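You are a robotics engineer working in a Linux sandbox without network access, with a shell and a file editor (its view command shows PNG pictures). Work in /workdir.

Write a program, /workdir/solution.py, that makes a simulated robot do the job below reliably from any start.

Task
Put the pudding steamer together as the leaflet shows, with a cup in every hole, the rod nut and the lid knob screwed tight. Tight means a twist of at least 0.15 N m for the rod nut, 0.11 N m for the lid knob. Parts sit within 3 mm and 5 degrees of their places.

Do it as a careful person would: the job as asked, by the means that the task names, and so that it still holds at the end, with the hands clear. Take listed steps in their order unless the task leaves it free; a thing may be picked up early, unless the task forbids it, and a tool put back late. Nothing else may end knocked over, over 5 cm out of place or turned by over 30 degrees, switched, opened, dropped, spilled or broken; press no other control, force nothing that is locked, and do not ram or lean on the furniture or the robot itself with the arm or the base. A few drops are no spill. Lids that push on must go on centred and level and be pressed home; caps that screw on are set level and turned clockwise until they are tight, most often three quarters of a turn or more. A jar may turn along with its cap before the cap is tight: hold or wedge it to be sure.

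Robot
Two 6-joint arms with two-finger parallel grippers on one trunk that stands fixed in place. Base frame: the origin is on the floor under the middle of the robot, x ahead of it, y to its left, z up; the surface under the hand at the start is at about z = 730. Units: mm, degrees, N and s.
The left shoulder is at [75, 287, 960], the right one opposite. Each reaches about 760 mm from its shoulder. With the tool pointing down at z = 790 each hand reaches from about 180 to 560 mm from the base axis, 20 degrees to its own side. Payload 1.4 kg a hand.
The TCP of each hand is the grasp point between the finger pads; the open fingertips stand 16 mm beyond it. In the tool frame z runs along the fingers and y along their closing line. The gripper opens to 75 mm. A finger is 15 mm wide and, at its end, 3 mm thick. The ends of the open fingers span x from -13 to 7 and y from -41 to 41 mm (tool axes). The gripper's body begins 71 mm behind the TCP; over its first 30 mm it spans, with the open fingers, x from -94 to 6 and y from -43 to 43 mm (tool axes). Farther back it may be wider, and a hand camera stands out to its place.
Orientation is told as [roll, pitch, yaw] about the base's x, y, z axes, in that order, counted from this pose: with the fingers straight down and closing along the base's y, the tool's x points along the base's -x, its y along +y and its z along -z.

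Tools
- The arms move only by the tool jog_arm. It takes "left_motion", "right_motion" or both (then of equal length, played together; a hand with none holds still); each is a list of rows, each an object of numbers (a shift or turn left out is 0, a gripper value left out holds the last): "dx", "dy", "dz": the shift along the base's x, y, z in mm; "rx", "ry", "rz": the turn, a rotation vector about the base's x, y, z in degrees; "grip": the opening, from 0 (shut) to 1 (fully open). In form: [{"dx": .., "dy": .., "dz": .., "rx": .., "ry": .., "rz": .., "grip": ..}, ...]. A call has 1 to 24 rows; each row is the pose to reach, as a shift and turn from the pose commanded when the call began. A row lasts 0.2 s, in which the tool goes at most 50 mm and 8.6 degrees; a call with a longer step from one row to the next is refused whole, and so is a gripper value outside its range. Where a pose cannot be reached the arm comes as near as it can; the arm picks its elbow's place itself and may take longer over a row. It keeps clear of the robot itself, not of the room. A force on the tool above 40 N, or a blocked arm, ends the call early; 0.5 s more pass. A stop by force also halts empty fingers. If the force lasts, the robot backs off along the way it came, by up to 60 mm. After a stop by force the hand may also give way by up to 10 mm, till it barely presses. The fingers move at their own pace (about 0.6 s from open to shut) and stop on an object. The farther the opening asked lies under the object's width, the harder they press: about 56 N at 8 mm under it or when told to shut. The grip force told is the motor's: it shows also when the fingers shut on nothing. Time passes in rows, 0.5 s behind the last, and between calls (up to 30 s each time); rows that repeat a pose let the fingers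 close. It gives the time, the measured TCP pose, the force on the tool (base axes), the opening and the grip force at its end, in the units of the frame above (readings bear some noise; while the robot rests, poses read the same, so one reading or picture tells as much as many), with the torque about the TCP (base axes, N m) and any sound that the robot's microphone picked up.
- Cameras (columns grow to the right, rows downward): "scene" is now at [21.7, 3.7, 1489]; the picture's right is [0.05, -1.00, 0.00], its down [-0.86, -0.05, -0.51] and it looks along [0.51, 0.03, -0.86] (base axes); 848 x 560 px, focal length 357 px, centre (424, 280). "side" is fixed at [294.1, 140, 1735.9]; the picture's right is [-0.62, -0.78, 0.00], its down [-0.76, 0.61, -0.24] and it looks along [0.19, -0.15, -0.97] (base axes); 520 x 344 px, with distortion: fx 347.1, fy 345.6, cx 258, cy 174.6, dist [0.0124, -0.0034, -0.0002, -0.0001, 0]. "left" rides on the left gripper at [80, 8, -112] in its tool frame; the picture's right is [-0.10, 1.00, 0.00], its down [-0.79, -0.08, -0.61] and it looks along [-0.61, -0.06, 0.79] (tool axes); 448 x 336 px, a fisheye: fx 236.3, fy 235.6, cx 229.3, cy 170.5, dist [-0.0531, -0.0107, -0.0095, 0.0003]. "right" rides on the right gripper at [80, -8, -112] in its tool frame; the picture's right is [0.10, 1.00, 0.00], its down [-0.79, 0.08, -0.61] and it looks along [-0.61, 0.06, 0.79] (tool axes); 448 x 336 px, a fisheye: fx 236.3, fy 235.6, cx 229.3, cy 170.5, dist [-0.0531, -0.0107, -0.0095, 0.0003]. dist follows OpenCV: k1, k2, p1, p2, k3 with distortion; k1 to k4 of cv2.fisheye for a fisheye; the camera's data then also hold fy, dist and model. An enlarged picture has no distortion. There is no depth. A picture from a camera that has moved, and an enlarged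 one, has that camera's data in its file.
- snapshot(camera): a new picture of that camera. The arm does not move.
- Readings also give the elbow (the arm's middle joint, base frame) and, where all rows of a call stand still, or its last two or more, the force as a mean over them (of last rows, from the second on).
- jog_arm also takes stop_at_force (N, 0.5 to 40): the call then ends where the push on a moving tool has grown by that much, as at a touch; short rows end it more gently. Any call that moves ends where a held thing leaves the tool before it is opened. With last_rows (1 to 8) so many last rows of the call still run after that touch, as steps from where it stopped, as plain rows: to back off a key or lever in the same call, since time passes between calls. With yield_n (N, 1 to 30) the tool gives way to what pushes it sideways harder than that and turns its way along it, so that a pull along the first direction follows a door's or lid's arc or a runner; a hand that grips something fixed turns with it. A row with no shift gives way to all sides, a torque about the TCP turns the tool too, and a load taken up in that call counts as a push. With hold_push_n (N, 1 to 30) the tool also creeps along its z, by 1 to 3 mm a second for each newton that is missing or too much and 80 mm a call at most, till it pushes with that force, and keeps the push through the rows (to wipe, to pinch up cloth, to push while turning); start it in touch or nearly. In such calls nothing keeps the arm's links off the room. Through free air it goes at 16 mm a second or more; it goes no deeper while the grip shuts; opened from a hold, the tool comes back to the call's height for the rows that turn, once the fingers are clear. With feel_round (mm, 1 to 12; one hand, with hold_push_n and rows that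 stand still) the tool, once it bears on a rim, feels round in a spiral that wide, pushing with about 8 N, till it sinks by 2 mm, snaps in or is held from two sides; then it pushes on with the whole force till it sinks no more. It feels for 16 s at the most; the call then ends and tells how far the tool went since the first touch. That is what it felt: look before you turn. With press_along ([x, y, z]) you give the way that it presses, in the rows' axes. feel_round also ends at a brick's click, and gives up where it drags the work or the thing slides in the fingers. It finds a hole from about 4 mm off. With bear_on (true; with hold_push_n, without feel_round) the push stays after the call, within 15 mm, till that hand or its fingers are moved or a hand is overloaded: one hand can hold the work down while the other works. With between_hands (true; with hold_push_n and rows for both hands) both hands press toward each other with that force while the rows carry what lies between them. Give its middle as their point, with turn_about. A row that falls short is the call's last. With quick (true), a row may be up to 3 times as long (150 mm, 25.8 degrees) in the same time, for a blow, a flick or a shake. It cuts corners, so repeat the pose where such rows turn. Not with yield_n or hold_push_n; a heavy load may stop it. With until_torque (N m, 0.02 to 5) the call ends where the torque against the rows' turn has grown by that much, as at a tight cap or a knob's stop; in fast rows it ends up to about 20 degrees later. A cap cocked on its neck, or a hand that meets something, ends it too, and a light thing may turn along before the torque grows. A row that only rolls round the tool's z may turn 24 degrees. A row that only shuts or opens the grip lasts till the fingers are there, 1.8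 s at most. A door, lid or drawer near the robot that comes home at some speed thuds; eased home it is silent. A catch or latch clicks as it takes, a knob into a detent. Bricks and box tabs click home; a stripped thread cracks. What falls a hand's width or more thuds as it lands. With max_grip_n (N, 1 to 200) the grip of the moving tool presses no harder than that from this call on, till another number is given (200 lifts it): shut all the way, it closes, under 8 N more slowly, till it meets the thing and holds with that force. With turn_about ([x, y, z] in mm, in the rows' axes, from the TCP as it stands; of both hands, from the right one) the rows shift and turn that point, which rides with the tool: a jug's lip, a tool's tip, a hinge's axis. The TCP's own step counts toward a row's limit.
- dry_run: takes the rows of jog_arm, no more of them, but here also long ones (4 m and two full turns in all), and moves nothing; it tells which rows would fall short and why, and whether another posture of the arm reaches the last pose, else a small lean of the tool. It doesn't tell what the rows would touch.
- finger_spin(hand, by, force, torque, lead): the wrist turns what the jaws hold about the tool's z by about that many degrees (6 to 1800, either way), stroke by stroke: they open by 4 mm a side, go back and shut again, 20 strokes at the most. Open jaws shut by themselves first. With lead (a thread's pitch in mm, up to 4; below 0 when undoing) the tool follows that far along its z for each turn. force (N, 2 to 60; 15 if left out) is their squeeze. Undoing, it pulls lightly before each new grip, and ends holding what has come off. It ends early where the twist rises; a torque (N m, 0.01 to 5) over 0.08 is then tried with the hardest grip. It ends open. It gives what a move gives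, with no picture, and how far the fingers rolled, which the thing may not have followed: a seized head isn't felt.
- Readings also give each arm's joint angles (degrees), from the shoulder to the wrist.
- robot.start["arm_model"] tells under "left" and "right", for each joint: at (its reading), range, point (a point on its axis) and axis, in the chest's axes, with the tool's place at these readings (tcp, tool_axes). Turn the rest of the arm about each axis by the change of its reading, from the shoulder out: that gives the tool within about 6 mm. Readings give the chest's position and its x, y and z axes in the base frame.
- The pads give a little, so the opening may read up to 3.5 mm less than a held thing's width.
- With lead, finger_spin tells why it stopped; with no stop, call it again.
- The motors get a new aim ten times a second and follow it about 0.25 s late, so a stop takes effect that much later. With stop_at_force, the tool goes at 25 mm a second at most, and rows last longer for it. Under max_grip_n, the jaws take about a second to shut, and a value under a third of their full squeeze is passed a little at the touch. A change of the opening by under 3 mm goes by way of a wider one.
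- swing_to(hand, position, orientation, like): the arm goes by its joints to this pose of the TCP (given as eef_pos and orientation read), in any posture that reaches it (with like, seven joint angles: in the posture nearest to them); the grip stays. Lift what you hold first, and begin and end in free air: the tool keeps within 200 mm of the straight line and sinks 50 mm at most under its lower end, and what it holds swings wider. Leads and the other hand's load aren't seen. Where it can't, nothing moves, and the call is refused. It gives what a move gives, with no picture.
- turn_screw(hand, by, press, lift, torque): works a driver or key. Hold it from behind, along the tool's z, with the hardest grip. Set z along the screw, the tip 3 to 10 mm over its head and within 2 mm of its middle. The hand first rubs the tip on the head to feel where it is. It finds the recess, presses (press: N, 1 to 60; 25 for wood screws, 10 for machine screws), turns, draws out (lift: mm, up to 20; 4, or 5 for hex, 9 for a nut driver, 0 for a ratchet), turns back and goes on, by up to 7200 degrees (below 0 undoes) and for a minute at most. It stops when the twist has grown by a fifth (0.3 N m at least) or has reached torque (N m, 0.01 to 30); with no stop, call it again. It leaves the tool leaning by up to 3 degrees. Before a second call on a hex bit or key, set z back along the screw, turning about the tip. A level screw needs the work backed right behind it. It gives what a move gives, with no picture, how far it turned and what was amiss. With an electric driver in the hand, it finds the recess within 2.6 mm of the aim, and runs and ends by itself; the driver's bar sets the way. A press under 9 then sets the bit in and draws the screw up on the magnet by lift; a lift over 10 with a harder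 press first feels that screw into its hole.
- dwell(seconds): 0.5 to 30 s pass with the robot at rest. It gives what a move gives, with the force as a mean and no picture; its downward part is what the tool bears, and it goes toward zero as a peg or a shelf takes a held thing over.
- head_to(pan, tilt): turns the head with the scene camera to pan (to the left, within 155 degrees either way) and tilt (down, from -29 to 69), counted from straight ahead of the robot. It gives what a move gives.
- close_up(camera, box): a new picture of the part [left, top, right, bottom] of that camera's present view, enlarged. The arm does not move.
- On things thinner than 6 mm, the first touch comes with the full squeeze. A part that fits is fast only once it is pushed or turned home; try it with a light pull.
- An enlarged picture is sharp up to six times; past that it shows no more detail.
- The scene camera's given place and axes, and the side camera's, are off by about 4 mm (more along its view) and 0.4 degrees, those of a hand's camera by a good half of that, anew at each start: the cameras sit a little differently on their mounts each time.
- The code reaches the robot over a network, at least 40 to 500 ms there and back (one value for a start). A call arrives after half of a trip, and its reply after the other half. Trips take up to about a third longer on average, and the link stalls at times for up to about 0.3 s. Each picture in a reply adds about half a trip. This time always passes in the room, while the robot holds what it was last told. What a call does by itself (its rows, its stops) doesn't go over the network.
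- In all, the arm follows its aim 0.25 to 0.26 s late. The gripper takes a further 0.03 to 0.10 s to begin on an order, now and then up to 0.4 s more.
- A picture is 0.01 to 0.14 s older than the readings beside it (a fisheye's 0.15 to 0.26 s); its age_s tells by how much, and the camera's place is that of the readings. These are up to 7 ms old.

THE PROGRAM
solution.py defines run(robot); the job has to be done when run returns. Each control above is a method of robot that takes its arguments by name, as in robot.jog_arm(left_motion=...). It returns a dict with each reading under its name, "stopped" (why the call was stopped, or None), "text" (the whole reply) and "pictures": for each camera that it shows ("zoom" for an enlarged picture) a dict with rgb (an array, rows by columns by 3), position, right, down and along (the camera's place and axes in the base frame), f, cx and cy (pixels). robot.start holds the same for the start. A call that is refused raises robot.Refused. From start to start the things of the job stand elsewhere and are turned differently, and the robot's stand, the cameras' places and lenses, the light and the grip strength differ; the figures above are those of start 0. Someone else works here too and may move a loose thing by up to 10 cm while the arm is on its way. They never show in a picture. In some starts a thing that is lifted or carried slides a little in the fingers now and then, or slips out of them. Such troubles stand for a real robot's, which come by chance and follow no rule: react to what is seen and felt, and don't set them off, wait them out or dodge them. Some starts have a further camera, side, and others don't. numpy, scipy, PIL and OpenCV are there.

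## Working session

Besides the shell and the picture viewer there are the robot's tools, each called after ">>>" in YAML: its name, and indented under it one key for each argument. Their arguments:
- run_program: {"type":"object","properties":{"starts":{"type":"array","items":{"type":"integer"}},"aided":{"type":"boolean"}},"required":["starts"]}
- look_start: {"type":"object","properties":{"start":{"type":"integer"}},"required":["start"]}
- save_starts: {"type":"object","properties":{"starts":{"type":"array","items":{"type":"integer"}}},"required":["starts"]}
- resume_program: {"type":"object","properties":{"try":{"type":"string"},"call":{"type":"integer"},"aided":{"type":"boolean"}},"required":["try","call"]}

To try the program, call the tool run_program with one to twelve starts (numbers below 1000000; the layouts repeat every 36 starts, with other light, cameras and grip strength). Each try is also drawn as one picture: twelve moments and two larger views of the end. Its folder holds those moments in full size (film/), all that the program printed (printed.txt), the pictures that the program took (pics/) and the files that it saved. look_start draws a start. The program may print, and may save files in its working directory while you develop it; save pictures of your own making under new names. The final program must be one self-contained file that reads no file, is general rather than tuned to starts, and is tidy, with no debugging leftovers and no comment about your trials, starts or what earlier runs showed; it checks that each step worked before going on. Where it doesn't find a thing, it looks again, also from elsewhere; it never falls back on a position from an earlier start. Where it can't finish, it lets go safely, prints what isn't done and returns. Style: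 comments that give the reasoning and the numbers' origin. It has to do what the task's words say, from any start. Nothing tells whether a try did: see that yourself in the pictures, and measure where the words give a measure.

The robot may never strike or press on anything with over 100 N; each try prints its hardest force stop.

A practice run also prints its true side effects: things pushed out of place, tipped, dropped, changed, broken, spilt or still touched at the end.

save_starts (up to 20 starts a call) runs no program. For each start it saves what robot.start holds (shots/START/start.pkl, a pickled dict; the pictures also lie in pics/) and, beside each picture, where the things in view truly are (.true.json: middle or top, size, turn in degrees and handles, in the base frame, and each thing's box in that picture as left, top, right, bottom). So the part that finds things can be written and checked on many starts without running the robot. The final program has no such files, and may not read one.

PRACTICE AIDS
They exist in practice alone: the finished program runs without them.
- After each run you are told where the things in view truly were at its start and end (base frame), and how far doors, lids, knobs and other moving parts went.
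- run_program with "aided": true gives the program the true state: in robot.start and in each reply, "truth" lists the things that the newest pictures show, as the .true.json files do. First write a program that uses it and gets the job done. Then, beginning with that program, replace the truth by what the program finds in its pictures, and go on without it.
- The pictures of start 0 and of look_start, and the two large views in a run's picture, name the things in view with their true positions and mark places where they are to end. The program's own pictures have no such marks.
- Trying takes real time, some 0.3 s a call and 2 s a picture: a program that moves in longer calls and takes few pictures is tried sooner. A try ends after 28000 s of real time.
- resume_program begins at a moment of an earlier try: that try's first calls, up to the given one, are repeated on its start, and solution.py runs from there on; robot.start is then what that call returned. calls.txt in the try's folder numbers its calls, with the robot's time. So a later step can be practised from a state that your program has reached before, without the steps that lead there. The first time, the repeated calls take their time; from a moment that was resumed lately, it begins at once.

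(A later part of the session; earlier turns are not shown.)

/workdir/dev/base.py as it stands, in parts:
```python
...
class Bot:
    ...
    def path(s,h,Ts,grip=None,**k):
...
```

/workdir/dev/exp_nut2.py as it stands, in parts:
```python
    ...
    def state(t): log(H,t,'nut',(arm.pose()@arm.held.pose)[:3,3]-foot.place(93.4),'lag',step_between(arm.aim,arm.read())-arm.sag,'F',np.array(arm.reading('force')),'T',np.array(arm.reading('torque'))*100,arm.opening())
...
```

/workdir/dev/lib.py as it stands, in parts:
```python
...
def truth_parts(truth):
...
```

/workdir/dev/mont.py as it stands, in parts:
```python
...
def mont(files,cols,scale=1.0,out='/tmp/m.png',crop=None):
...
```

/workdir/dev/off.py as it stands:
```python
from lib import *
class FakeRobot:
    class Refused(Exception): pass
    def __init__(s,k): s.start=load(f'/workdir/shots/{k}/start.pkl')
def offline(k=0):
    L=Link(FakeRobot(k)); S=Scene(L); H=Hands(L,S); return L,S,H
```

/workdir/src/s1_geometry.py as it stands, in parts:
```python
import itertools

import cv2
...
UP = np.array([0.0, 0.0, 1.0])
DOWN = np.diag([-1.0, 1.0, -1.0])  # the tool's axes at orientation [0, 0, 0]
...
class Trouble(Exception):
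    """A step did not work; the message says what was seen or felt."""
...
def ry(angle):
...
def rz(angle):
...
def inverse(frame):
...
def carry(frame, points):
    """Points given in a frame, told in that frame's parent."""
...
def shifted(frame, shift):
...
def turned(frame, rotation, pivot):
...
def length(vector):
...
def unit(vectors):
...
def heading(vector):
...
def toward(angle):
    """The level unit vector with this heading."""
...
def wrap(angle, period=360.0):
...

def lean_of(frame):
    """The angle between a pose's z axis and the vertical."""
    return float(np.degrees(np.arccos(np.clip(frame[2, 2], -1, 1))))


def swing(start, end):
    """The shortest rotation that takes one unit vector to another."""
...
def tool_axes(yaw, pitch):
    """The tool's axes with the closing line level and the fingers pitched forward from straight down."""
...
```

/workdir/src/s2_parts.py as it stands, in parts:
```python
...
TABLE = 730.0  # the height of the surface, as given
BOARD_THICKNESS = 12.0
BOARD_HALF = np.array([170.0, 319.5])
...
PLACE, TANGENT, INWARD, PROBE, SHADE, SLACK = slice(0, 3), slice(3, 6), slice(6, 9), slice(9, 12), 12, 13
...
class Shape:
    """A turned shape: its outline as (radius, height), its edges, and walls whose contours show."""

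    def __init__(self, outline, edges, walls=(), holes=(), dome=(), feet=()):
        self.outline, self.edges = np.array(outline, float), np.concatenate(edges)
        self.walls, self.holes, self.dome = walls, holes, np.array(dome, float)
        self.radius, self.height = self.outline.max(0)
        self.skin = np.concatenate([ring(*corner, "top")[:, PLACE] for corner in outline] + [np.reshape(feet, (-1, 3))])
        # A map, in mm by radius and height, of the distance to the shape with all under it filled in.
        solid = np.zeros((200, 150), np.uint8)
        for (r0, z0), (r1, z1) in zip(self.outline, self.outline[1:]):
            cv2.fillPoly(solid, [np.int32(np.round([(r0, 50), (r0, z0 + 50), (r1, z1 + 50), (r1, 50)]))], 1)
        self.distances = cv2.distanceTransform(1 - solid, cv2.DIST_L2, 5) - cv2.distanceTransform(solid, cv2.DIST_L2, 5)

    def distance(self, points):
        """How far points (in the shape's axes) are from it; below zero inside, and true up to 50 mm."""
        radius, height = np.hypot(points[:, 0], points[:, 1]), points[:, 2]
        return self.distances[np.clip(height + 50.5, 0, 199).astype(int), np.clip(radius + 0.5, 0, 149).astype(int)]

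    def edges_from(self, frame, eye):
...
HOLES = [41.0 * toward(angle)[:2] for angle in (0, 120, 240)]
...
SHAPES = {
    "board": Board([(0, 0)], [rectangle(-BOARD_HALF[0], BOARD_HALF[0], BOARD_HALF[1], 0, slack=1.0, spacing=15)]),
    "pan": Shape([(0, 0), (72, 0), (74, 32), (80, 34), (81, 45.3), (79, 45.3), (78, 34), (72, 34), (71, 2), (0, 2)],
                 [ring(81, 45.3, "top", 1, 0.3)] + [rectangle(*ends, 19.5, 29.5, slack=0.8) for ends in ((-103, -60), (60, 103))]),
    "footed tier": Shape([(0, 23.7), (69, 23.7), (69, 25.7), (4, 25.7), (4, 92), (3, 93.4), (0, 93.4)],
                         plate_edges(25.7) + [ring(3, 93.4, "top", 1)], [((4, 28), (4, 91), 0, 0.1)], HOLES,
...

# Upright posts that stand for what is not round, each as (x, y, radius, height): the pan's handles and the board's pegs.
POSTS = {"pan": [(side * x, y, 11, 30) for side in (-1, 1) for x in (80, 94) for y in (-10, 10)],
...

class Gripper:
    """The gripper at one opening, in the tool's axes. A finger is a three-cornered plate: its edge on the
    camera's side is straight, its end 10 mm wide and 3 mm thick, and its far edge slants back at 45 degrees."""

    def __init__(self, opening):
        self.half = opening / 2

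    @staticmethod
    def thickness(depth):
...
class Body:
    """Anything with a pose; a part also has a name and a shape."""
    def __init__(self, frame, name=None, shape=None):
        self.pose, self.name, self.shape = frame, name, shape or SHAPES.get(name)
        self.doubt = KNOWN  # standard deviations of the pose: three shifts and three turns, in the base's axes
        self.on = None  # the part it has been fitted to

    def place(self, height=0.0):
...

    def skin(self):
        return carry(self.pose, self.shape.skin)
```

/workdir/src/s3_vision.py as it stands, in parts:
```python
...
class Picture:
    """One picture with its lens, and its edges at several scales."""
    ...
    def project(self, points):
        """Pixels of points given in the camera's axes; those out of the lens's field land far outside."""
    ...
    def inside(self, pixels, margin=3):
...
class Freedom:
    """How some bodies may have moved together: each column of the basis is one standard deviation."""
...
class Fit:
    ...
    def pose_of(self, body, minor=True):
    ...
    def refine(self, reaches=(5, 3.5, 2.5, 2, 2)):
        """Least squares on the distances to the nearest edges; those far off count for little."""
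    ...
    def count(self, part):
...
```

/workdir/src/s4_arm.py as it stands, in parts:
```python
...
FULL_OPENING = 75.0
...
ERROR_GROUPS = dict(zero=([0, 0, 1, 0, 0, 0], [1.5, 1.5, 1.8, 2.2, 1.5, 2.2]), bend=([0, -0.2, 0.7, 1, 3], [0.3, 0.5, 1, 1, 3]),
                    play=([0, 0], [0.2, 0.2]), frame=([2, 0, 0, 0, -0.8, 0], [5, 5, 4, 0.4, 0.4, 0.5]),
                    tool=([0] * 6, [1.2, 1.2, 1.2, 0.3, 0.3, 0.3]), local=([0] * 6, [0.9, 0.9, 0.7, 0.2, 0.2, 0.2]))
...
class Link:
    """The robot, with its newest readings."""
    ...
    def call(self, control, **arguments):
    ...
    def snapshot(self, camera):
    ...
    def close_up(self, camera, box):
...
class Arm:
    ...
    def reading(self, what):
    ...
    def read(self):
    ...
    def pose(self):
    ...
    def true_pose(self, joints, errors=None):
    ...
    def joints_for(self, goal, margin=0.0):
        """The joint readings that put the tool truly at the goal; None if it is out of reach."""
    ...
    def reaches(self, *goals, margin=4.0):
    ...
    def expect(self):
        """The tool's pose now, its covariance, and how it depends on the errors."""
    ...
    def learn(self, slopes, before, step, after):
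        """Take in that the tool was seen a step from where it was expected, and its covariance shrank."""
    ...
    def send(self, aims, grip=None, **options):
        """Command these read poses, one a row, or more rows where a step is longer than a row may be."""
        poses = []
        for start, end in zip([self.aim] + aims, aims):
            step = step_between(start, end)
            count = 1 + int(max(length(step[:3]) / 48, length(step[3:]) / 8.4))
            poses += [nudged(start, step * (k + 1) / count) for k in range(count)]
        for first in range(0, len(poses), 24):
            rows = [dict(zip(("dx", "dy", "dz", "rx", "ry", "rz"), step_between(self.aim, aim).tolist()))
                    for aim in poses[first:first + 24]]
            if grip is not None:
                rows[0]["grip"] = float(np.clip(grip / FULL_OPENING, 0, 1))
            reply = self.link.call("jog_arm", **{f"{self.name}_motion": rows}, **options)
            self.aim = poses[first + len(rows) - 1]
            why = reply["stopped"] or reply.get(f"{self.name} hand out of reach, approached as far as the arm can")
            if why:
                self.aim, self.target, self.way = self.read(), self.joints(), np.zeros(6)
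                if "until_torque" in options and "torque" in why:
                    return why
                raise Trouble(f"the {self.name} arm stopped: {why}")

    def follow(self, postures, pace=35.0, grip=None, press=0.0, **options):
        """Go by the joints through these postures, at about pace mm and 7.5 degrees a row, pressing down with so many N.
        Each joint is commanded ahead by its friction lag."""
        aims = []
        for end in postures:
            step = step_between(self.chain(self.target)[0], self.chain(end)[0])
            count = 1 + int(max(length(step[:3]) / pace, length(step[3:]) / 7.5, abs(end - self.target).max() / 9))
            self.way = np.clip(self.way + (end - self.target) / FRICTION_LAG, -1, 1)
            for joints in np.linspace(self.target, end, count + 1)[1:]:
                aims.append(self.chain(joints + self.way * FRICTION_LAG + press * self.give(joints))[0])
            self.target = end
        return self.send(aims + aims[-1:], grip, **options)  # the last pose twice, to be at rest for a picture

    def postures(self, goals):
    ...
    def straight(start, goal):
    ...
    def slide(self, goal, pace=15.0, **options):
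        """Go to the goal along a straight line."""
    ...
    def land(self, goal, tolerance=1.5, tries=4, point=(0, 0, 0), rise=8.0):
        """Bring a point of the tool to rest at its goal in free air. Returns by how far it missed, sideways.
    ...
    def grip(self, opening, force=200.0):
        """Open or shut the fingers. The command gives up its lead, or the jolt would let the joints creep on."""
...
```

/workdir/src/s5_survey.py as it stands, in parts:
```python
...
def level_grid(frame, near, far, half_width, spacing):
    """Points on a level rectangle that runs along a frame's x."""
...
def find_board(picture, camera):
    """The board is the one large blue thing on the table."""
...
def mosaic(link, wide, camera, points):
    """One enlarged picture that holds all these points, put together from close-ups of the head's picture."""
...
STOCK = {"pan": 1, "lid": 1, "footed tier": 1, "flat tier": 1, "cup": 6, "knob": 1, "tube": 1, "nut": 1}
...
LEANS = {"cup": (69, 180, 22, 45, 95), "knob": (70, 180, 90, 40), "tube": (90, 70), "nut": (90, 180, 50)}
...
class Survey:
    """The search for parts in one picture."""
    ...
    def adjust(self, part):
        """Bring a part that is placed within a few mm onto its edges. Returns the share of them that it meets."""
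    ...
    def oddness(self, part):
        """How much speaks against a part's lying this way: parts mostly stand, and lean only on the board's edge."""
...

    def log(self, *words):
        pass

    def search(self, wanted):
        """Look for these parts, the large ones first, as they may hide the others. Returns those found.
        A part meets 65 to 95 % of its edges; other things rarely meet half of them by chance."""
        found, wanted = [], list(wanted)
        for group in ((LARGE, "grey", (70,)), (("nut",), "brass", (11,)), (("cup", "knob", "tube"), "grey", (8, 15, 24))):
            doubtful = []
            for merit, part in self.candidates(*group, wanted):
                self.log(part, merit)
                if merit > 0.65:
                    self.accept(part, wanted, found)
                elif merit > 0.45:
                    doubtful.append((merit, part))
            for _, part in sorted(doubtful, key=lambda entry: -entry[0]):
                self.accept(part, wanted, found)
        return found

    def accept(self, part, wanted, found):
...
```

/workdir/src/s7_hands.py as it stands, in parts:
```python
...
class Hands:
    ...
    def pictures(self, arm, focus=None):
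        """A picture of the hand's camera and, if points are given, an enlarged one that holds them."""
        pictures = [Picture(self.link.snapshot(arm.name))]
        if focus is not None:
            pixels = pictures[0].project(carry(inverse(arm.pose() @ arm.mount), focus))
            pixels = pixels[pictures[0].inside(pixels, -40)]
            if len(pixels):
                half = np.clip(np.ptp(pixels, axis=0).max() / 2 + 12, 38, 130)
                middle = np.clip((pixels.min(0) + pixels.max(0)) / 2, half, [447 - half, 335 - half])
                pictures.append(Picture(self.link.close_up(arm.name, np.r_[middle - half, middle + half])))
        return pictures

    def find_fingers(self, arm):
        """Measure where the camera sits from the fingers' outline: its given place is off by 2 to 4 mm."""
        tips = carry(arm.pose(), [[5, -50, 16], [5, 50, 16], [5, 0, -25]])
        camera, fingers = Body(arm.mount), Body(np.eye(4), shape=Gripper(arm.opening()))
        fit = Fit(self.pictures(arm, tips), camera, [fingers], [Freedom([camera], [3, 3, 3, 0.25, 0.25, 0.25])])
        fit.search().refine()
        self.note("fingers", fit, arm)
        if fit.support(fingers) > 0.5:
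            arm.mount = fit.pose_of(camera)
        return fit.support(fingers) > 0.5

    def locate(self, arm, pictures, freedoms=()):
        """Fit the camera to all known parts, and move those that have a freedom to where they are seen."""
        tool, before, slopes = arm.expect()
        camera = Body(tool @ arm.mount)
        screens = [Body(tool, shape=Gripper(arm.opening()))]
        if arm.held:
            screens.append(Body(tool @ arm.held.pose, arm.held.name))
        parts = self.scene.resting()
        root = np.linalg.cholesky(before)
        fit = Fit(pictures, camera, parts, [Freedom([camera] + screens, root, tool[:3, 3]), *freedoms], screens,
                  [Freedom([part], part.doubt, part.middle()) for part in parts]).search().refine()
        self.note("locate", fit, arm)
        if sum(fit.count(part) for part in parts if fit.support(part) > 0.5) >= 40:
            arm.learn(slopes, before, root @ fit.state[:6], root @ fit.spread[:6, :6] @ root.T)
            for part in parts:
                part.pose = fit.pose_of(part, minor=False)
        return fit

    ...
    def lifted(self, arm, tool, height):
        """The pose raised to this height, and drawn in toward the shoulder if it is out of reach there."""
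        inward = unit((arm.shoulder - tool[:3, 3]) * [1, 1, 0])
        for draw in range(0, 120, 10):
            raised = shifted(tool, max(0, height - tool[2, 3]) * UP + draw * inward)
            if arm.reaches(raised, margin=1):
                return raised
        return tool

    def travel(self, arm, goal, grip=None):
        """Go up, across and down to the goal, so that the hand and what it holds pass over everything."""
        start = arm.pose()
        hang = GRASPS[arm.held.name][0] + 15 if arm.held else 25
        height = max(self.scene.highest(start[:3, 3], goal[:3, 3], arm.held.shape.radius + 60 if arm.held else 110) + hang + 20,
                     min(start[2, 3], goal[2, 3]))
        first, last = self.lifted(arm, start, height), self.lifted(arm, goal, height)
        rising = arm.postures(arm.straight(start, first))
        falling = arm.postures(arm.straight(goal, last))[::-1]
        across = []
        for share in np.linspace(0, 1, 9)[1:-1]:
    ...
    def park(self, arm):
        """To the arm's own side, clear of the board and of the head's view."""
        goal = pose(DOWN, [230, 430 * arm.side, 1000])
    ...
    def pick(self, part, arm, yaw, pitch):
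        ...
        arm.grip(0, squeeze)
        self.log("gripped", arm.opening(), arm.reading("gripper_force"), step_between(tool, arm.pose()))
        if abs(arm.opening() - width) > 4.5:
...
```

```bash
cd /workdir; grep -h "^ *[0-9]* \(a\|grip\|relaxed\)" runs/020_start10/log.txt | sed 's/miss.*Tz//; s/ [0-9.]* [0-9.]* \[/ [/' | tr -d "'()" | awk 'NR%2==1' | cut -c1-90; grep -h seen runs/018_start10/log.txt | sed 's/\[.*\] \(-[0-9.]* -[0-9.]*\) gap/\1/' | tr -d "'()" | awk 'NR%3==1' | cut -c1-150; grep -h "released\|=====" runs/012_start10/log.txt | grep -A1 "tier" | cut -c1-200; ls start0/pics
```

```text
 554 grip  -0.05 [ste, -91.0, foo, -120.0, fla, -116.0, rod, -71.0]
 557 a50  -0.02 [ste, -91.0, foo, -120.0, fla, -116.0, rod, -91.0]
 559 a30  0.04 [ste, -91.0, foo, -120.0, fla, -116.0, rod, -111.0]
 561 a10  0.03 [ste, -91.0, foo, -120.0, fla, -116.0, rod, -131.0]
 563 a-10  0.00 [ste, -91.0, foo, -120.0, fla, -117.0, rod, -151.0]
 565 a-30  0.06 [ste, -91.0, foo, -125.0, fla, -122.0, rod, -170.0]
 567 a-50  0.12 [ste, -91.0, foo, -142.0, fla, -139.0, rod, 170.0]
 569 a-70  0.09 [ste, -91.0, foo, -161.0, fla, -159.0, rod, 150.0]
 577 grip  0.01 [ste, -91.0, foo, -161.0, fla, -158.0, rod, 150.0]
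 580 a50  0.23 [ste, -91.0, foo, -170.0, fla, -168.0, rod, 134.0]
 582 a30  0.26 [ste, -91.0, foo, 172.0, fla, 174.0, rod, 115.0]
 584 a10  0.25 [ste, -91.0, foo, 154.0, fla, 155.0, rod, 95.0]
 591 grip  -0.04 [ste, -91.0, foo, 154.0, fla, 155.0, rod, 95.0]
 594 a50  0.38 [ste, -92.0, foo, 143.0, fla, 144.0, rod, 79.0]
 596 a30  0.33 [ste, -92.0, foo, 128.0, fla, 128.0, rod, 61.0]
 598 a10  0.34 [ste, -92.0, foo, 110.0, fla, 109.0, rod, 41.0]
 606 grip  0.04 [ste, -92.0, foo, 110.0, fla, 109.0, rod, 41.0]
 609 a50  0.27 [ste, -92.0, foo, 109.0, fla, 108.0, rod, 40.0]
 611 a30  0.39 [ste, -93.0, foo, 93.0, fla, 92.0, rod, 23.0]
 613 a10  0.40 [ste, -93.0, foo, 74.0, fla, 73.0, rod, 3.0]
 426 seen 0 -16.34 -12.66 7.86 [flat tier, [485.0, -124.0, 819.0], -103.0, 0, [810.0, 827.0], rod nut, [485.0, -124.0, 843.0], 82.0, 0, [834.0, 852.0]
 453 seen 3 -16.85 -14.46 6.43 [flat tier, [486.0, -124.0, 819.0], -104.0, 0, [810.0, 827.0], rod nut, [486.0, -124.0, 841.0], 27.0, 0, [832.0, 850.0]
 480 seen 6 -18.04 -17.16 4.86 [flat tier, [488.0, -123.0, 819.0], -107.0, 0, [810.0, 827.0], rod nut, [488.0, -123.0, 840.0], -34.0, 0, [831.0, 849.0
 507 seen 9 -18.57 -18.46 3.39 [flat tier, [490.0, -123.0, 819.0], -108.0, 0, [810.0, 827.0], rod nut, [490.0, -124.0, 838.0], -84.0, 0, [829.0, 847.0
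 534 seen 12 -20.27 -24.18 1.69 [flat tier, [489.0, -122.0, 819.0], -114.0, 0, [810.0, 827.0], rod nut, [489.0, -123.0, 837.0], -150.0, 0, [828.0, 846
  21 ===== footed tier 1.87 right 35.83 10
  56 released [-1.4 -0.1 -1.0 -0.4 0.2 0.1] [1.7 1.0 1.8] [('steamer pan', [490.0, -120.0, 765.0], -90.0, 0, [742.0, 788.0]), ('footed tier', [492.0, -119.0, 791.0], -103.0, 0, [745.0, 838.0])]
  59 ===== cup 2.62 right 53.58 10
--
 184 ===== flat tier 3.81 right -5.59 10
 218 released [-0.3 0.0 0.3 -0.1 -0.1 0.0] [-2.2 -1.0 68.1] [('steamer pan', [488.0, -122.0, 765.0], -90.0, 0, [742.0, 788.0]), ('flat tier', [486.0, -123.0, 819.0], -104.0, 0, [810.0, 827.0])]
 221 ===== cup 3.37 right 36.24 15
000_left.json
000_left.png
000_right.json
000_right.png
000_scene.json
000_scene.png
000_side.json
000_side.png
```

```bash
cd /workdir; for r in 023 025 026 027; do echo == $r; grep -h " at \[" runs/${r}_start10/log.txt | sed 's/lid \[.*F/F/' | head -12 | cut -c1-110; done; grep -h " nut \[" runs/017_start10/log.txt | sed -n '9,17p' | sed 's/miss.*F/F/' | cut -c1-90
```

```text
== 023
== 025
 818 hover-100 at [0.2 -0.9 19.7] true [-1.0 0.0 21.0] F [0.5 0.2 -0.8] 30.70
 822 hover-50 at [-0.2 0.6 18.6] true [-1.0 0.0 20.0] F [0.7 -0.1 -0.9] 30.70
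 826 hover0 at [-1.7 2.4 18.3] true [-2.0 1.0 19.0] F [1.0 1.3 -0.5] 30.70
 828 above at [0.5 0.3 5.1] true [0.0 -1.0 6.0] F [3.5 0.2 -0.2] 30.70
 830 above [0. 0.] at [0.1 1.4 2.6] true [0.0 0.0 4.0] F [0.5 0.6 0.1] 30.40
 831 h-2 p0 at [-0.1 1.0 -1.7] true [-1.0 0.0 0.0] F [1.5 0.3 -0.3] 30.40
 832 h-5 p0 at [-0.2 1.3 -4.6] true [0.0 0.0 -3.0] F [0.3 0.6 -0.2] 30.40
 833 h-5 p3 at [-1.1 1.0 -7.5] true [0.0 -1.0 -6.0] F [0.4 0.4 1.0] 30.40
 834 h-5 p6 at [-0.9 0.8 -8.3] true [0.0 0.0 -6.0] F [-1.4 -1.1 2.3] 30.40
 841 above [3 0] at [4.3 1.4 4.5] true [0.0 1.0 -4.0] F [-3.1 0.5 -1.2] 30.40
 842 touch at [3.4 0.8 3.7] true [0.0 0.0 -5.0] F [-2.6 -0.6 0.1] 30.40
 843 felt at [5.8 -3.2 3.3] true [0.0 1.0 -5.0] F [0.4 1.4 5.4] 30.40
== 026
 834 above [2.2 2.2] at [3.3 4.1 3.7] true [3.0 3.0 5.0] F [0.1 0.0 0.5] 30.40
 835 touch at [2.3 2.8 -1.4] true [2.0 1.0 0.0] F [0.1 0.5 0.3] 30.40
 836 felt at [1.9 5.1 -2.6] true [1.0 1.0 -2.0] F [-2.0 -2.0 3.9] 30.40
== 027
 830 above at [3.9 -1.8 2.3] true [4.0 -4.0 4.0] F [0.3 -0.1 -0.1] 30.40
 831 touch at [2.6 -2.9 -1.9] true [2.0 -5.0 0.0] F [0.6 1.2 2.5] 30.40
 832 sweep (3.5, 0) at [1.8 -0.8 -2.1] true [2.0 -5.0 0.0] F [-0.6 -0.4 0.0] 30.40
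 833 sweep (3.5, 3.5) at [2.1 2.8 -2.7] true [3.0 -1.0 0.0] F [-2.7 -0.8 0.9] 30.40
 834 sweep (2, 3.5) at [2.2 2.9 -2.3] true [3.0 -1.0 0.0] F [0.3 -0.6 2.9] 30.40
 835 sweep (2, 0) at [3.1 1.0 -2.0] true [3.0 -1.0 0.0] F [1.4 0.8 2.5] 30.40
 836 sweep (2, -3.5) at [3.5 0.0 -1.9] true [3.0 -1.0 0.0] F [0.2 1.1 2.2] 30.40
 837 sweep (0.5, -3.5) at [3.3 0.3 -2.0] true [3.0 -1.0 0.0] F [0.7 0.8 2.1] 30.40
 838 sweep (0.5, 0) at [2.2 2.4 -2.0] true [3.0 -1.0 0.0] F [-0.9 0.0 -0.1] 30.40
 839 sweep (0.5, 3.5) at [1.8 3.7 -2.0] true [2.0 0.0 0.0] F [-1.1 -0.8 1.7] 30.40
 840 sweep (-1, 3.5) at [1.6 4.0 -1.9] true [2.0 0.0 0.0] F [0.3 0.1 1.9] 30.40
 841 sweep (-1, 0) at [2.4 1.8 -1.9] true [2.0 0.0 0.0] F [0.7 0.5 1.8] 30.40
 396 above nut [0.3 0.4 4.4] F [0.5 0.3 -0.3] T [0.0 2.0 -1.0] 24.10
 397 h-2 nut [0.1 -0.4 0.8] F [-0.8 -0.1 -0.2] T [1.0 3.0 -2.0] 24.10
 398 h-6 nut [0.4 -0.4 -2.2] F [0.6 0.4 2.2] T [0.0 26.0 1.0] 24.10
 399 press3 nut [0.2 0.1 -2.5] F [-1.2 -1.1 1.5] T [6.0 -4.0 -1.0] 24.10
 400 press6 nut [-0.1 0.1 -2.7] F [2.4 -0.1 7.4] T [-5.0 20.0 1.0] 24.10
 401 press10 nut [-0.3 -0.9 -3.5] F [-0.2 0.3 10.0] T [-6.0 11.0 1.0] 24.10
 402 press15 nut [-0.3 -0.9 -4.5] F [-0.7 0.1 13.6] T [1.0 1.0 -5.0] 24.10
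 403 press3 nut [0.8 -1.0 -2.1] F [3.1 0.0 4.0] T [-10.0 6.0 -2.0] 24.10
 404 a-35 nut [-0.4 -1.3 -2.7] F [1.3 0.5 3.6] T [-4.0 0.0 2.0] 24.10
```

```bash
cd /workdir; grep -n "until" runs/019_start10/solution.py | cut -c1-220; grep -v locate runs/019_start10/log.txt | sed 's/\[(.*//' | cut -c1-150 | head -24; python - <<'E'
import sys; sys.path.insert(0,'dev')
from mont import *
import glob
mont([glob.glob(f'runs/*_start{k}/mosaic.jpg')[0] for k in (48,53,44,40)],2,.42)
E
```

```text
 554 grip miss [0.3 0.8 0.5 0.1 0.1 0.0] F [-0.6 -1.1 -0.9] T [4.0 -7.0 1.0] 24.10 yaw -289.97
 555 press miss [-0.6 0.2 -1.6 -0.1 0.3 -0.0] F [1.0 0.3 14.0] T [1.0 3.0 1.0] 24.10 yaw -290.03
 556 a60 miss [-0.2 -1.0 -1.7 -0.4 0.1 0.0] F [1.1 0.1 13.7] T [3.0 4.0 1.0] 24.10 yaw 60.00
 557 a50 miss [-0.3 -1.2 -1.8 -0.6 -0.0 -0.1] F [1.0 0.6 14.2] T [-2.0 7.0 1.0] 24.10 yaw 49.93
 558 a40 miss [-0.4 -1.7 -1.9 -0.7 0.1 -0.1] F [-0.6 -0.9 13.7] T [2.0 7.0 5.0] 24.10 yaw 39.92
 559 a30 miss [-0.5 -1.7 -1.9 -0.7 -0.0 0.4] F [1.5 0.4 12.4] T [13.0 4.0 6.0] 24.10 yaw 30.35
 560 a20 miss [-0.5 -1.9 -2.1 -0.6 0.2 0.3] F [-0.5 -0.2 11.5] T [5.0 -1.0 2.0] 24.10 yaw 20.34
 561 a10 miss [-0.6 -2.0 -2.1 -0.5 0.0 0.1] F [0.1 -0.4 13.6] T [0.0 5.0 3.0] 24.10 yaw 10.09
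 562 a0 miss [-0.8 -2.0 -2.4 -0.8 0.0 0.3] F [0.1 0.2 12.3] T [10.0 2.0 -1.0] 24.10 yaw 0.29
 563 a-10 miss [-0.8 -2.0 -2.5 -1.0 0.2 0.2] F [0.7 0.4 13.0] T [10.0 6.0 4.0] 24.10 yaw -9.78
 564 a-20 miss [-0.8 -2.0 -2.6 -0.8 0.3 0.7] F [-1.1 0.0 12.7] T [8.0 -4.0 8.0] 24.10 yaw -19.29
 565 a-30 miss [-0.7 -2.0 -3.5 -0.9 0.4 0.9] F [1.3 0.1 11.6] T [8.0 -1.0 8.0] 24.10 yaw -29.14
 566 a-40 miss [-1.4 -1.4 -4.2 -0.8 1.0 -0.1] F [0.7 0.7 12.8] T [4.0 -3.0 -3.0] 23.40 yaw -40.08
 567 a-50 miss [-1.1 -1.6 -4.7 -1.1 0.9 1.1] F [-1.0 -1.6 11.6] T [12.0 -1.0 11.0] 23.40 yaw -48.96
 568 a-60 miss [-2.0 -0.9 -4.7 -0.8 1.0 1.5] F [0.2 -0.2 13.5] T [3.0 -4.0 12.0] 23.40 yaw -58.55
 569 a-70 miss [-2.1 0.6 -4.7 -0.5 1.1 1.6] F [0.4 0.5 13.9] T [6.0 -4.0 12.0] 23.40 yaw -68.44
 569 
 570 relaxed miss [-1.5 1.6 -2.4 -0.3 1.0 0.1] F [-1.2 0.2 -2.7] T [4.0 -4.0 2.0] 23.40 yaw -68.29
 575 seen 0 [0.8 1.6 2.4] -22.91 -30.72 gap 1.19 
 577 grip miss [0.4 -0.1 1.7 0.2 -0.1 -0.1] F [0.7 -0.3 1.7] T [0.0 5.0 -2.0] 23.40 yaw -290.08
 578 press miss [-0.3 -0.6 -0.6 -0.1 0.3 0.0] F [-0.8 -1.0 14.7] T [5.0 -3.0 1.0] 23.40 yaw -289.99
 579 a60 miss [0.2 -2.2 -2.2 -0.9 0.2 1.0] F [0.1 -0.3 12.5] T [1.0 3.0 14.0] 23.80 yaw 61.02
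 580 a50 miss [-0.1 -2.6 -3.9 -1.1 0.1 0.7] F [0.7 0.1 12.3] T [0.0 11.0 5.0] 24.10 yaw 50.74
 581 a40 miss [-0.6 -2.6 -4.6 -0.9 0.2 -0.2] F [1.1 0.2 12.9] T [3.0 14.0 -3.0] 23.40 yaw 39.82
```

View /tmp/m.png

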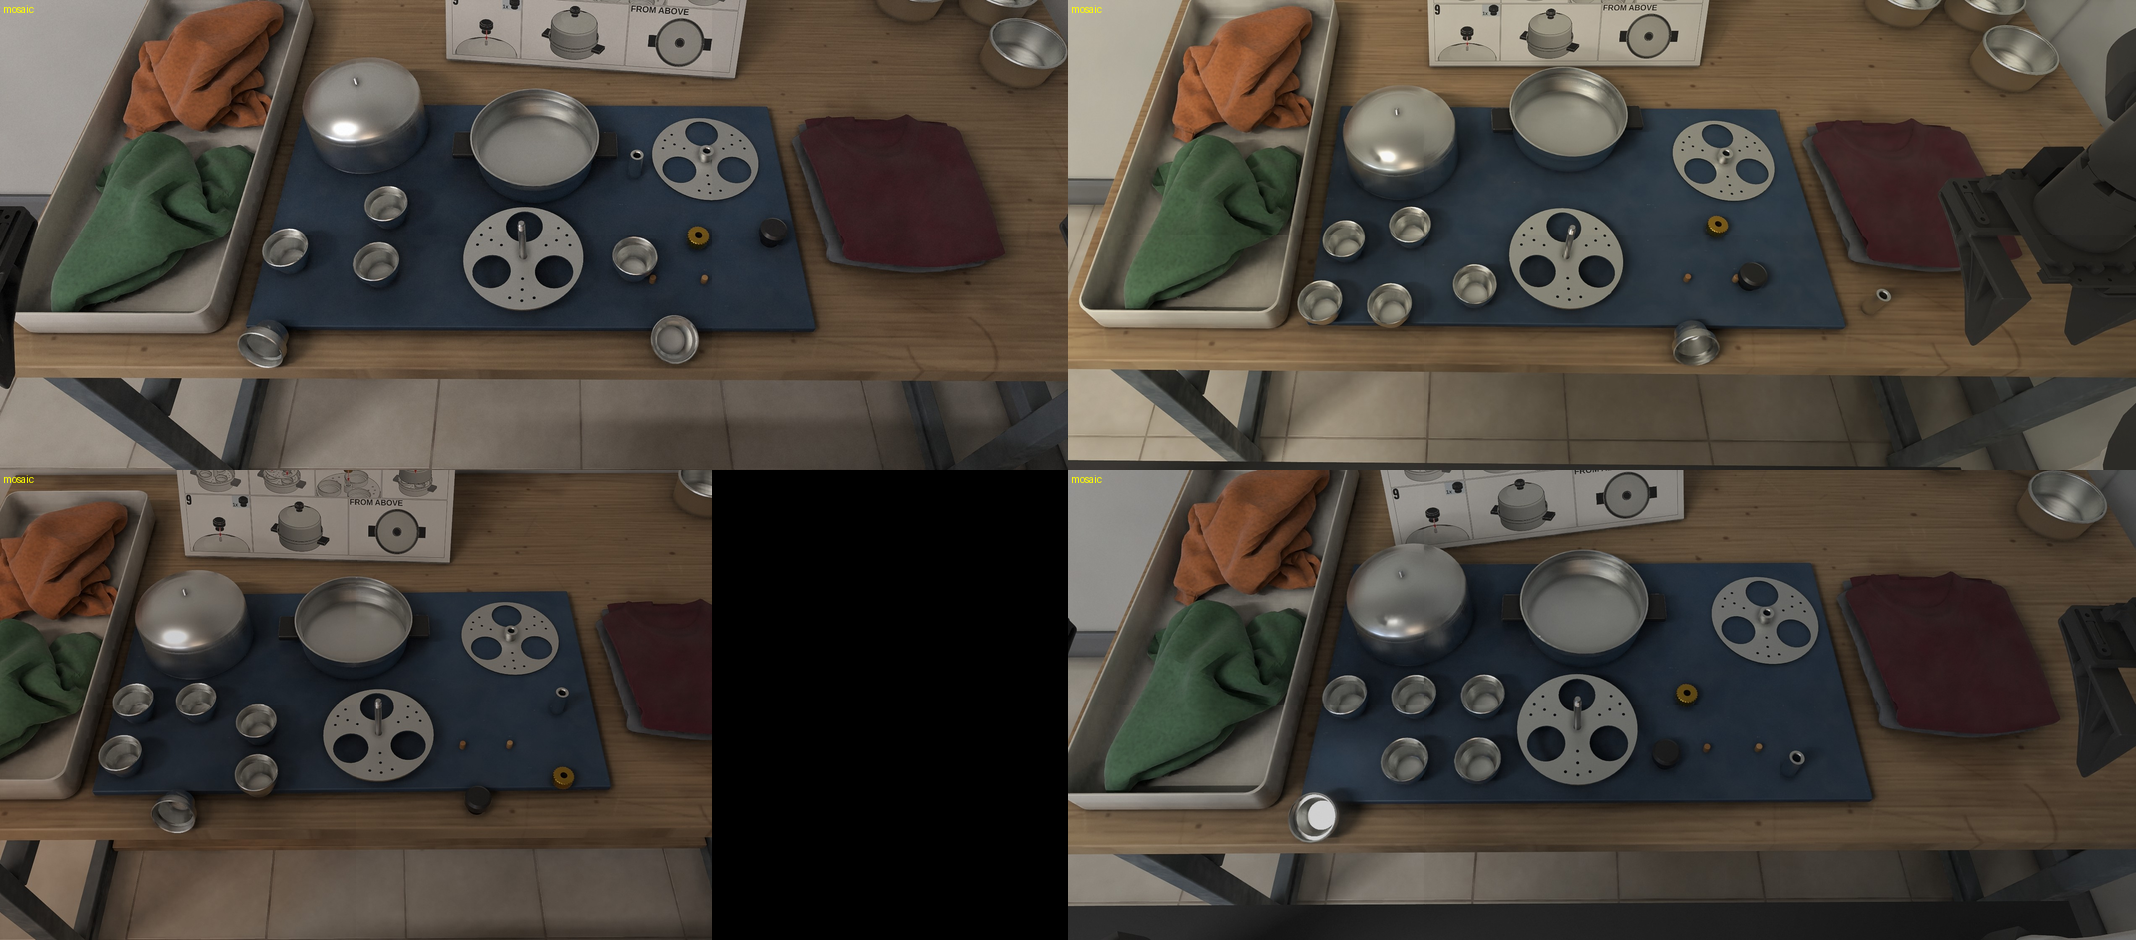

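```bash
cd /workdir/src; cp s7_hands.py /tmp/old_s7.py; rm s7_hands.py; python - <<'E'
p='s1_geometry.py'; s=open(p).read()
s=s.replace("import itertools\n","import heapq\nimport itertools\nfrom collections import namedtuple\n",1)
s=s.replace('''def lean_of(frame):''','''def level_distance(start, end):
    return length((end - start)[:2])


def lean_of(frame):''')
open(p,'w').write(s)

p='s2_parts.py'; s=open(p).read()
s=s.replace('''    """A turned shape: its outline as (radius, height), its edges, and walls whose contours show."""

    def __init__(self, outline, edges, walls=(), holes=(), dome=(), feet=()):
        self.outline, self.edges = np.array(outline, float), np.concatenate(edges)
        self.walls, self.holes, self.dome = walls, holes, np.array(dome, float)''','''    """A turned shape: its outline as (radius, height), its edges, and walls whose contours show.
    Upright posts, each as (x, y, radius, height), stand for what is not round."""

    def __init__(self, outline, edges, walls=(), holes=(), dome=(), feet=(), posts=()):
        self.outline, self.edges = np.array(outline, float), np.concatenate(edges)
        self.walls, self.holes, self.dome, self.posts = walls, holes, np.array(dome, float), posts''')
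s=s.replace('''        return self.distances[np.clip(height + 50.5, 0, 199).astype(int), np.clip(radius + 0.5, 0, 149).astype(int)]
''','''        result = self.distances[np.clip(height + 50.5, 0, 199).astype(int), np.clip(radius + 0.5, 0, 149).astype(int)]
        for x, y, size, top in self.posts:
            result = np.minimum(result, np.maximum(np.hypot(points[:, 0] - x, points[:, 1] - y) - size, height - top))
        return result
''')
s=s.replace('''slack=1.0, spacing=15)]),''','''slack=1.0, spacing=15)],
                   posts=[(-110, y, 5, 12) for y in (-142, -202)]),''')
s=s.replace('''for ends in ((-103, -60), (60, 103))]),''','''for ends in ((-103, -60), (60, 103))],
                 posts=[(x, y, 11, 30) for x in (-94, -80, 80, 94) for y in (-10, 10)]),''')
a=s.index('# Upright posts that stand'); b=s.index('class Gripper')
s=s[:a]+s[b:]
s=s.replace('''        self.on = None  # the part it has been fitted to
''','')
s=s.replace('''    def skin(self):
        return carry(self.pose, self.shape.skin)
''','''    def skin(self):
        return carry(self.pose, self.shape.skin)

    def distance(self, points):
        return self.shape.distance(carry(inverse(self.pose), points)).min()
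''')
open(p,'w').write(s)

p='s5_survey.py'; s=open(p).read()
s=s.replace('''    def log(self, *words):
        pass

''','').replace("                self.log(part, merit)\n","")
s=s.replace('''    def search(self, wanted):''','''    def confirm(self, part):
        """Whether a part still lies where it did."""
        seen = Body(part.pose, part.name)
        if self.adjust(seen) - self.oddness(seen) < 0.6:
            return False
        self.accept(seen, [part.name], [])
        return True

    def search(self, wanted):''')
open(p,'w').write(s)

p='s4_arm.py'; s=open(p).read()
s=s.replace('''            why = reply["stopped"] or reply.get(f"{self.name} hand out of reach, approached as far as the arm can")
            if why:
                self.aim, self.target, self.way = self.read(), self.joints(), np.zeros(6)
                if "until_torque" in options and "torque" in why:
                    return why
''','''            why = reply["stopped"] or reply.get(f"{self.name} hand out of reach, approached as far as the arm can")
            if why:
                self.aim, self.target, self.way = self.read(), self.joints(), np.zeros(6)
''').replace("        return self.send(aims + aims[-1:]","        self.send(aims + aims[-1:]").replace("frame=([2, 0, 0, 0, -0.8, 0], [5, 5, 4,","frame=([2, 0, 0, 0, -0.8, 0], [7, 7, 4,")
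open(p,'w').write(s.rstrip()+'\n')
E
cat > s6_scene.py <<'E'
# ======================================================================================
# What is known of the table: where each part lies, and which seats have been filled.
# ======================================================================================

# The leaflet's steps in order: a part, the part that carries it, and where its underside rests on that one.
# A cup hangs in its hole by its shoulder, which is 19.8 mm above its bottom.
LEAFLET = ([("footed tier", "pan", (0, 0, 2.4))] + [("cup", "footed tier", (*hole, 25.7 - 19.8)) for hole in HOLES]
           + [("tube", "footed tier", (0, 0, 25.7)), ("flat tier", "footed tier", (0, 0, 65.7))]
           + [("cup", "flat tier", (*hole, 2.2 - 19.8)) for hole in HOLES]
           + [("nut", "footed tier", (0, 0, 81.7)), ("lid", "pan", (0, 0, 34)), ("knob", "lid", (0, 0, 87.6))])

# How far the parts that carry others usually slide and turn at a touch: three shifts and three turns.
PLAY = {"pan": [1, 1, 0, 0, 0, 1], "footed tier": [1.5, 1.5, 0, 0, 0, 2], "flat tier": [0, 0, 0, 0, 0, 3],
        "lid": [1, 1, 0, 0, 0, 0]}


class Seat:
    """The place of one part in the steamer."""

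    def __init__(self, scene, name, base, point):
        self.scene, self.name, self.base, self.point = scene, name, base, point
        self.part, self.done = None, False  # a threaded part is in its seat before that step is done

    def place(self):
        return carry(self.scene.one(self.base).pose, self.point)

    def yaws(self):
        """The turns that the part may have, if any matter: the leaflet shows the tiers' holes over each other."""
        if self.name == "flat tier":
            return heading(self.scene.one(self.base).pose[:3, 0]) + np.array([0, 120, 240])
        return None


class Scene:
    def __init__(self, link):
        self.link, self.camera, self.board = link, None, None
        self.parts = []  # all that are at rest; a part in the fingers is not among them
        self.seats = [Seat(self, *step) for step in LEAFLET]
        self.ruled_out = []  # names and places of parts that the head seemed to see, and a hand did not

    def one(self, name):
        for part in self.parts:
            if part.name == name:
                return part
        raise Trouble(f"the {name} has not been found")

    def load_of(self, base):
        """A part with all that has been fitted to it."""
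        return [base] + [rider for seat in self.seats if seat.part and seat.base == base.name for rider in self.load_of(seat.part)]

    def stack(self):
        return [rider for part in self.parts if part.name == "pan" for rider in self.load_of(part)]

    def loose(self):
        stack = self.stack()
        return [part for part in self.parts if part not in stack]

    def play(self, scale=1.0):
        """How the pan and the parts in it may have been pushed about since they were last seen."""
        return [Freedom(self.load_of(part), scale * np.array(PLAY[part.name])) for part in self.stack() if part.name in PLAY]

    def in_pan(self, part):
        pan = self.one("pan")
        return part is not pan and level_distance(part.middle(), pan.place()) < pan.shape.radius

    # ---- room ----

    def ground(self, points, margin=1.0):
        """The height of what lies under these points: the board, the table, or nothing in front of it."""
        local = carry(inverse(self.board.pose), points)
        on_board = (abs(local[..., :2]) < BOARD_HALF + margin).all(-1)
        return np.where(on_board, TABLE + BOARD_THICKNESS, np.where(local[..., 0] < -BOARD_HALF[0] - 85, 0, TABLE))

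    def distance(self, points, spare=()):
        """How near points come to anything. The surfaces' heights are known best, and count 2 mm farther."""
        least = (points[:, 2] - self.ground(points)).min() + 2
        # The robot itself: the shelf that carries its arms ends at x = 160, and each arm turns on a post.
        least = min(least, points[:, 0].min() - 160, np.hypot(points[:, 0] - 60, abs(points[:, 1]) - 300).min() - 90)
        # Other people's things stand beside the board; reaching low over there is a last resort.
        beside = abs(carry(inverse(self.board.pose), points)[:, 1]) > BOARD_HALF[1] + 18
        if (beside & (points[:, 2] < TABLE + 65)).any():
            least = min(least, 3)
        return min([least] + [part.distance(points) for part in [self.board] + self.parts if part not in spare])

    def highest(self, start, end, reach):
        """The top of the highest thing within reach of the way from start to end."""
        way = np.linspace(start[:2], end[:2], 20)
        return max([TABLE + 60] + [part.skin()[:, 2].max() for part in self.parts
                                   if np.linalg.norm(way - part.middle()[:2], axis=1).min() < reach + part.shape.radius])

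    # ---- looking with the head ----

    def head_picture(self):
        """An enlarged picture of the board and its surroundings. The first one also tells how the camera really leans."""
        wide = Picture(self.link.snapshot("scene"))
        camera = self.camera or Body(wide.pose)
        board = find_board(wide, camera)
        region = [level_grid(shifted(board.pose, height * UP), -260, 200, 380, 20.0).reshape(-1, 3) for height in (-12, 80)]
        picture = mosaic(self.link, wide, camera, np.concatenate(region))
        freedoms = [Freedom([board], [3, 3, 0, 0, 0, 0.5])] + ([] if self.camera else [Freedom([camera], [0, 0, 5, 0.4, 0.4, 0])])
        fit = Fit([picture], camera, [board], freedoms).search().refine()
        board.pose, camera.pose = fit.pose_of(board), fit.pose_of(camera)
        self.board, self.camera = board, camera
        return picture

    def find_turn(self, pictures, camera, doubt):
        """Find how the tiers have turned in the pan: they turn along with the nut once it is tight."""
        tier = self.one("footed tier")
        load, trials = self.load_of(tier), []
        poses, pivot = [part.pose for part in load], tier.place()
        for angle in range(-110, 10, 5):
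            parts = [Body(turned(frame, rz(angle), pivot), part.name) for part, frame in zip(load, poses)]
            fit = Fit(pictures, camera, parts, [Freedom(parts, [doubt, doubt, 0, 0, 0, 2])]).search().refine((3, 2))
            trials.append((sum(fit.support(part) * fit.count(part) for part in parts), angle))
        for part, frame in zip(load, poses):
            part.pose = turned(frame, rz(max(trials)[1]), pivot)

    def follow_stack(self, picture):
        """Bring the pan and what is in it up to date, and drop from the record what is no longer in its seat."""
        stack, pan = self.stack(), self.one("pan")
        fit = Fit([picture], self.camera, stack, self.play(2.5)).search().refine()
        if fit.support(pan) < 0.5:
            found = Survey(self, picture, self.camera, []).search(["pan"])
            if not found:
                raise Trouble("the pan is not in sight")
            start, angle = pan.place(), wrap(heading(found[0].pose[:3, 0]) - heading(pan.pose[:3, 0]), 180)
            for part in stack:
                part.pose = shifted(turned(part.pose, rz(angle), start), found[0].place() - start)
        if len(stack) > 1 and not any(part.name == "lid" for part in stack):
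            self.find_turn([picture], self.camera, 2.5)
        fit = Fit([picture], self.camera, stack, self.play(2.5), minor=[Freedom([part], part.doubt) for part in stack]).search().refine()
        for part in stack:
            part.pose = fit.pose_of(part, minor=False)
        for seat in self.seats[::-1]:
            if seat.part and len(self.load_of(seat.part)) == 1 and fit.count(seat.part) > 40 and fit.support(seat.part) < 0.3:
                seat.part, seat.done = None, False

    def missing(self):
        return [name for name, count in STOCK.items() for _ in range(count - sum(part.name == name for part in self.parts))]

    def survey(self):
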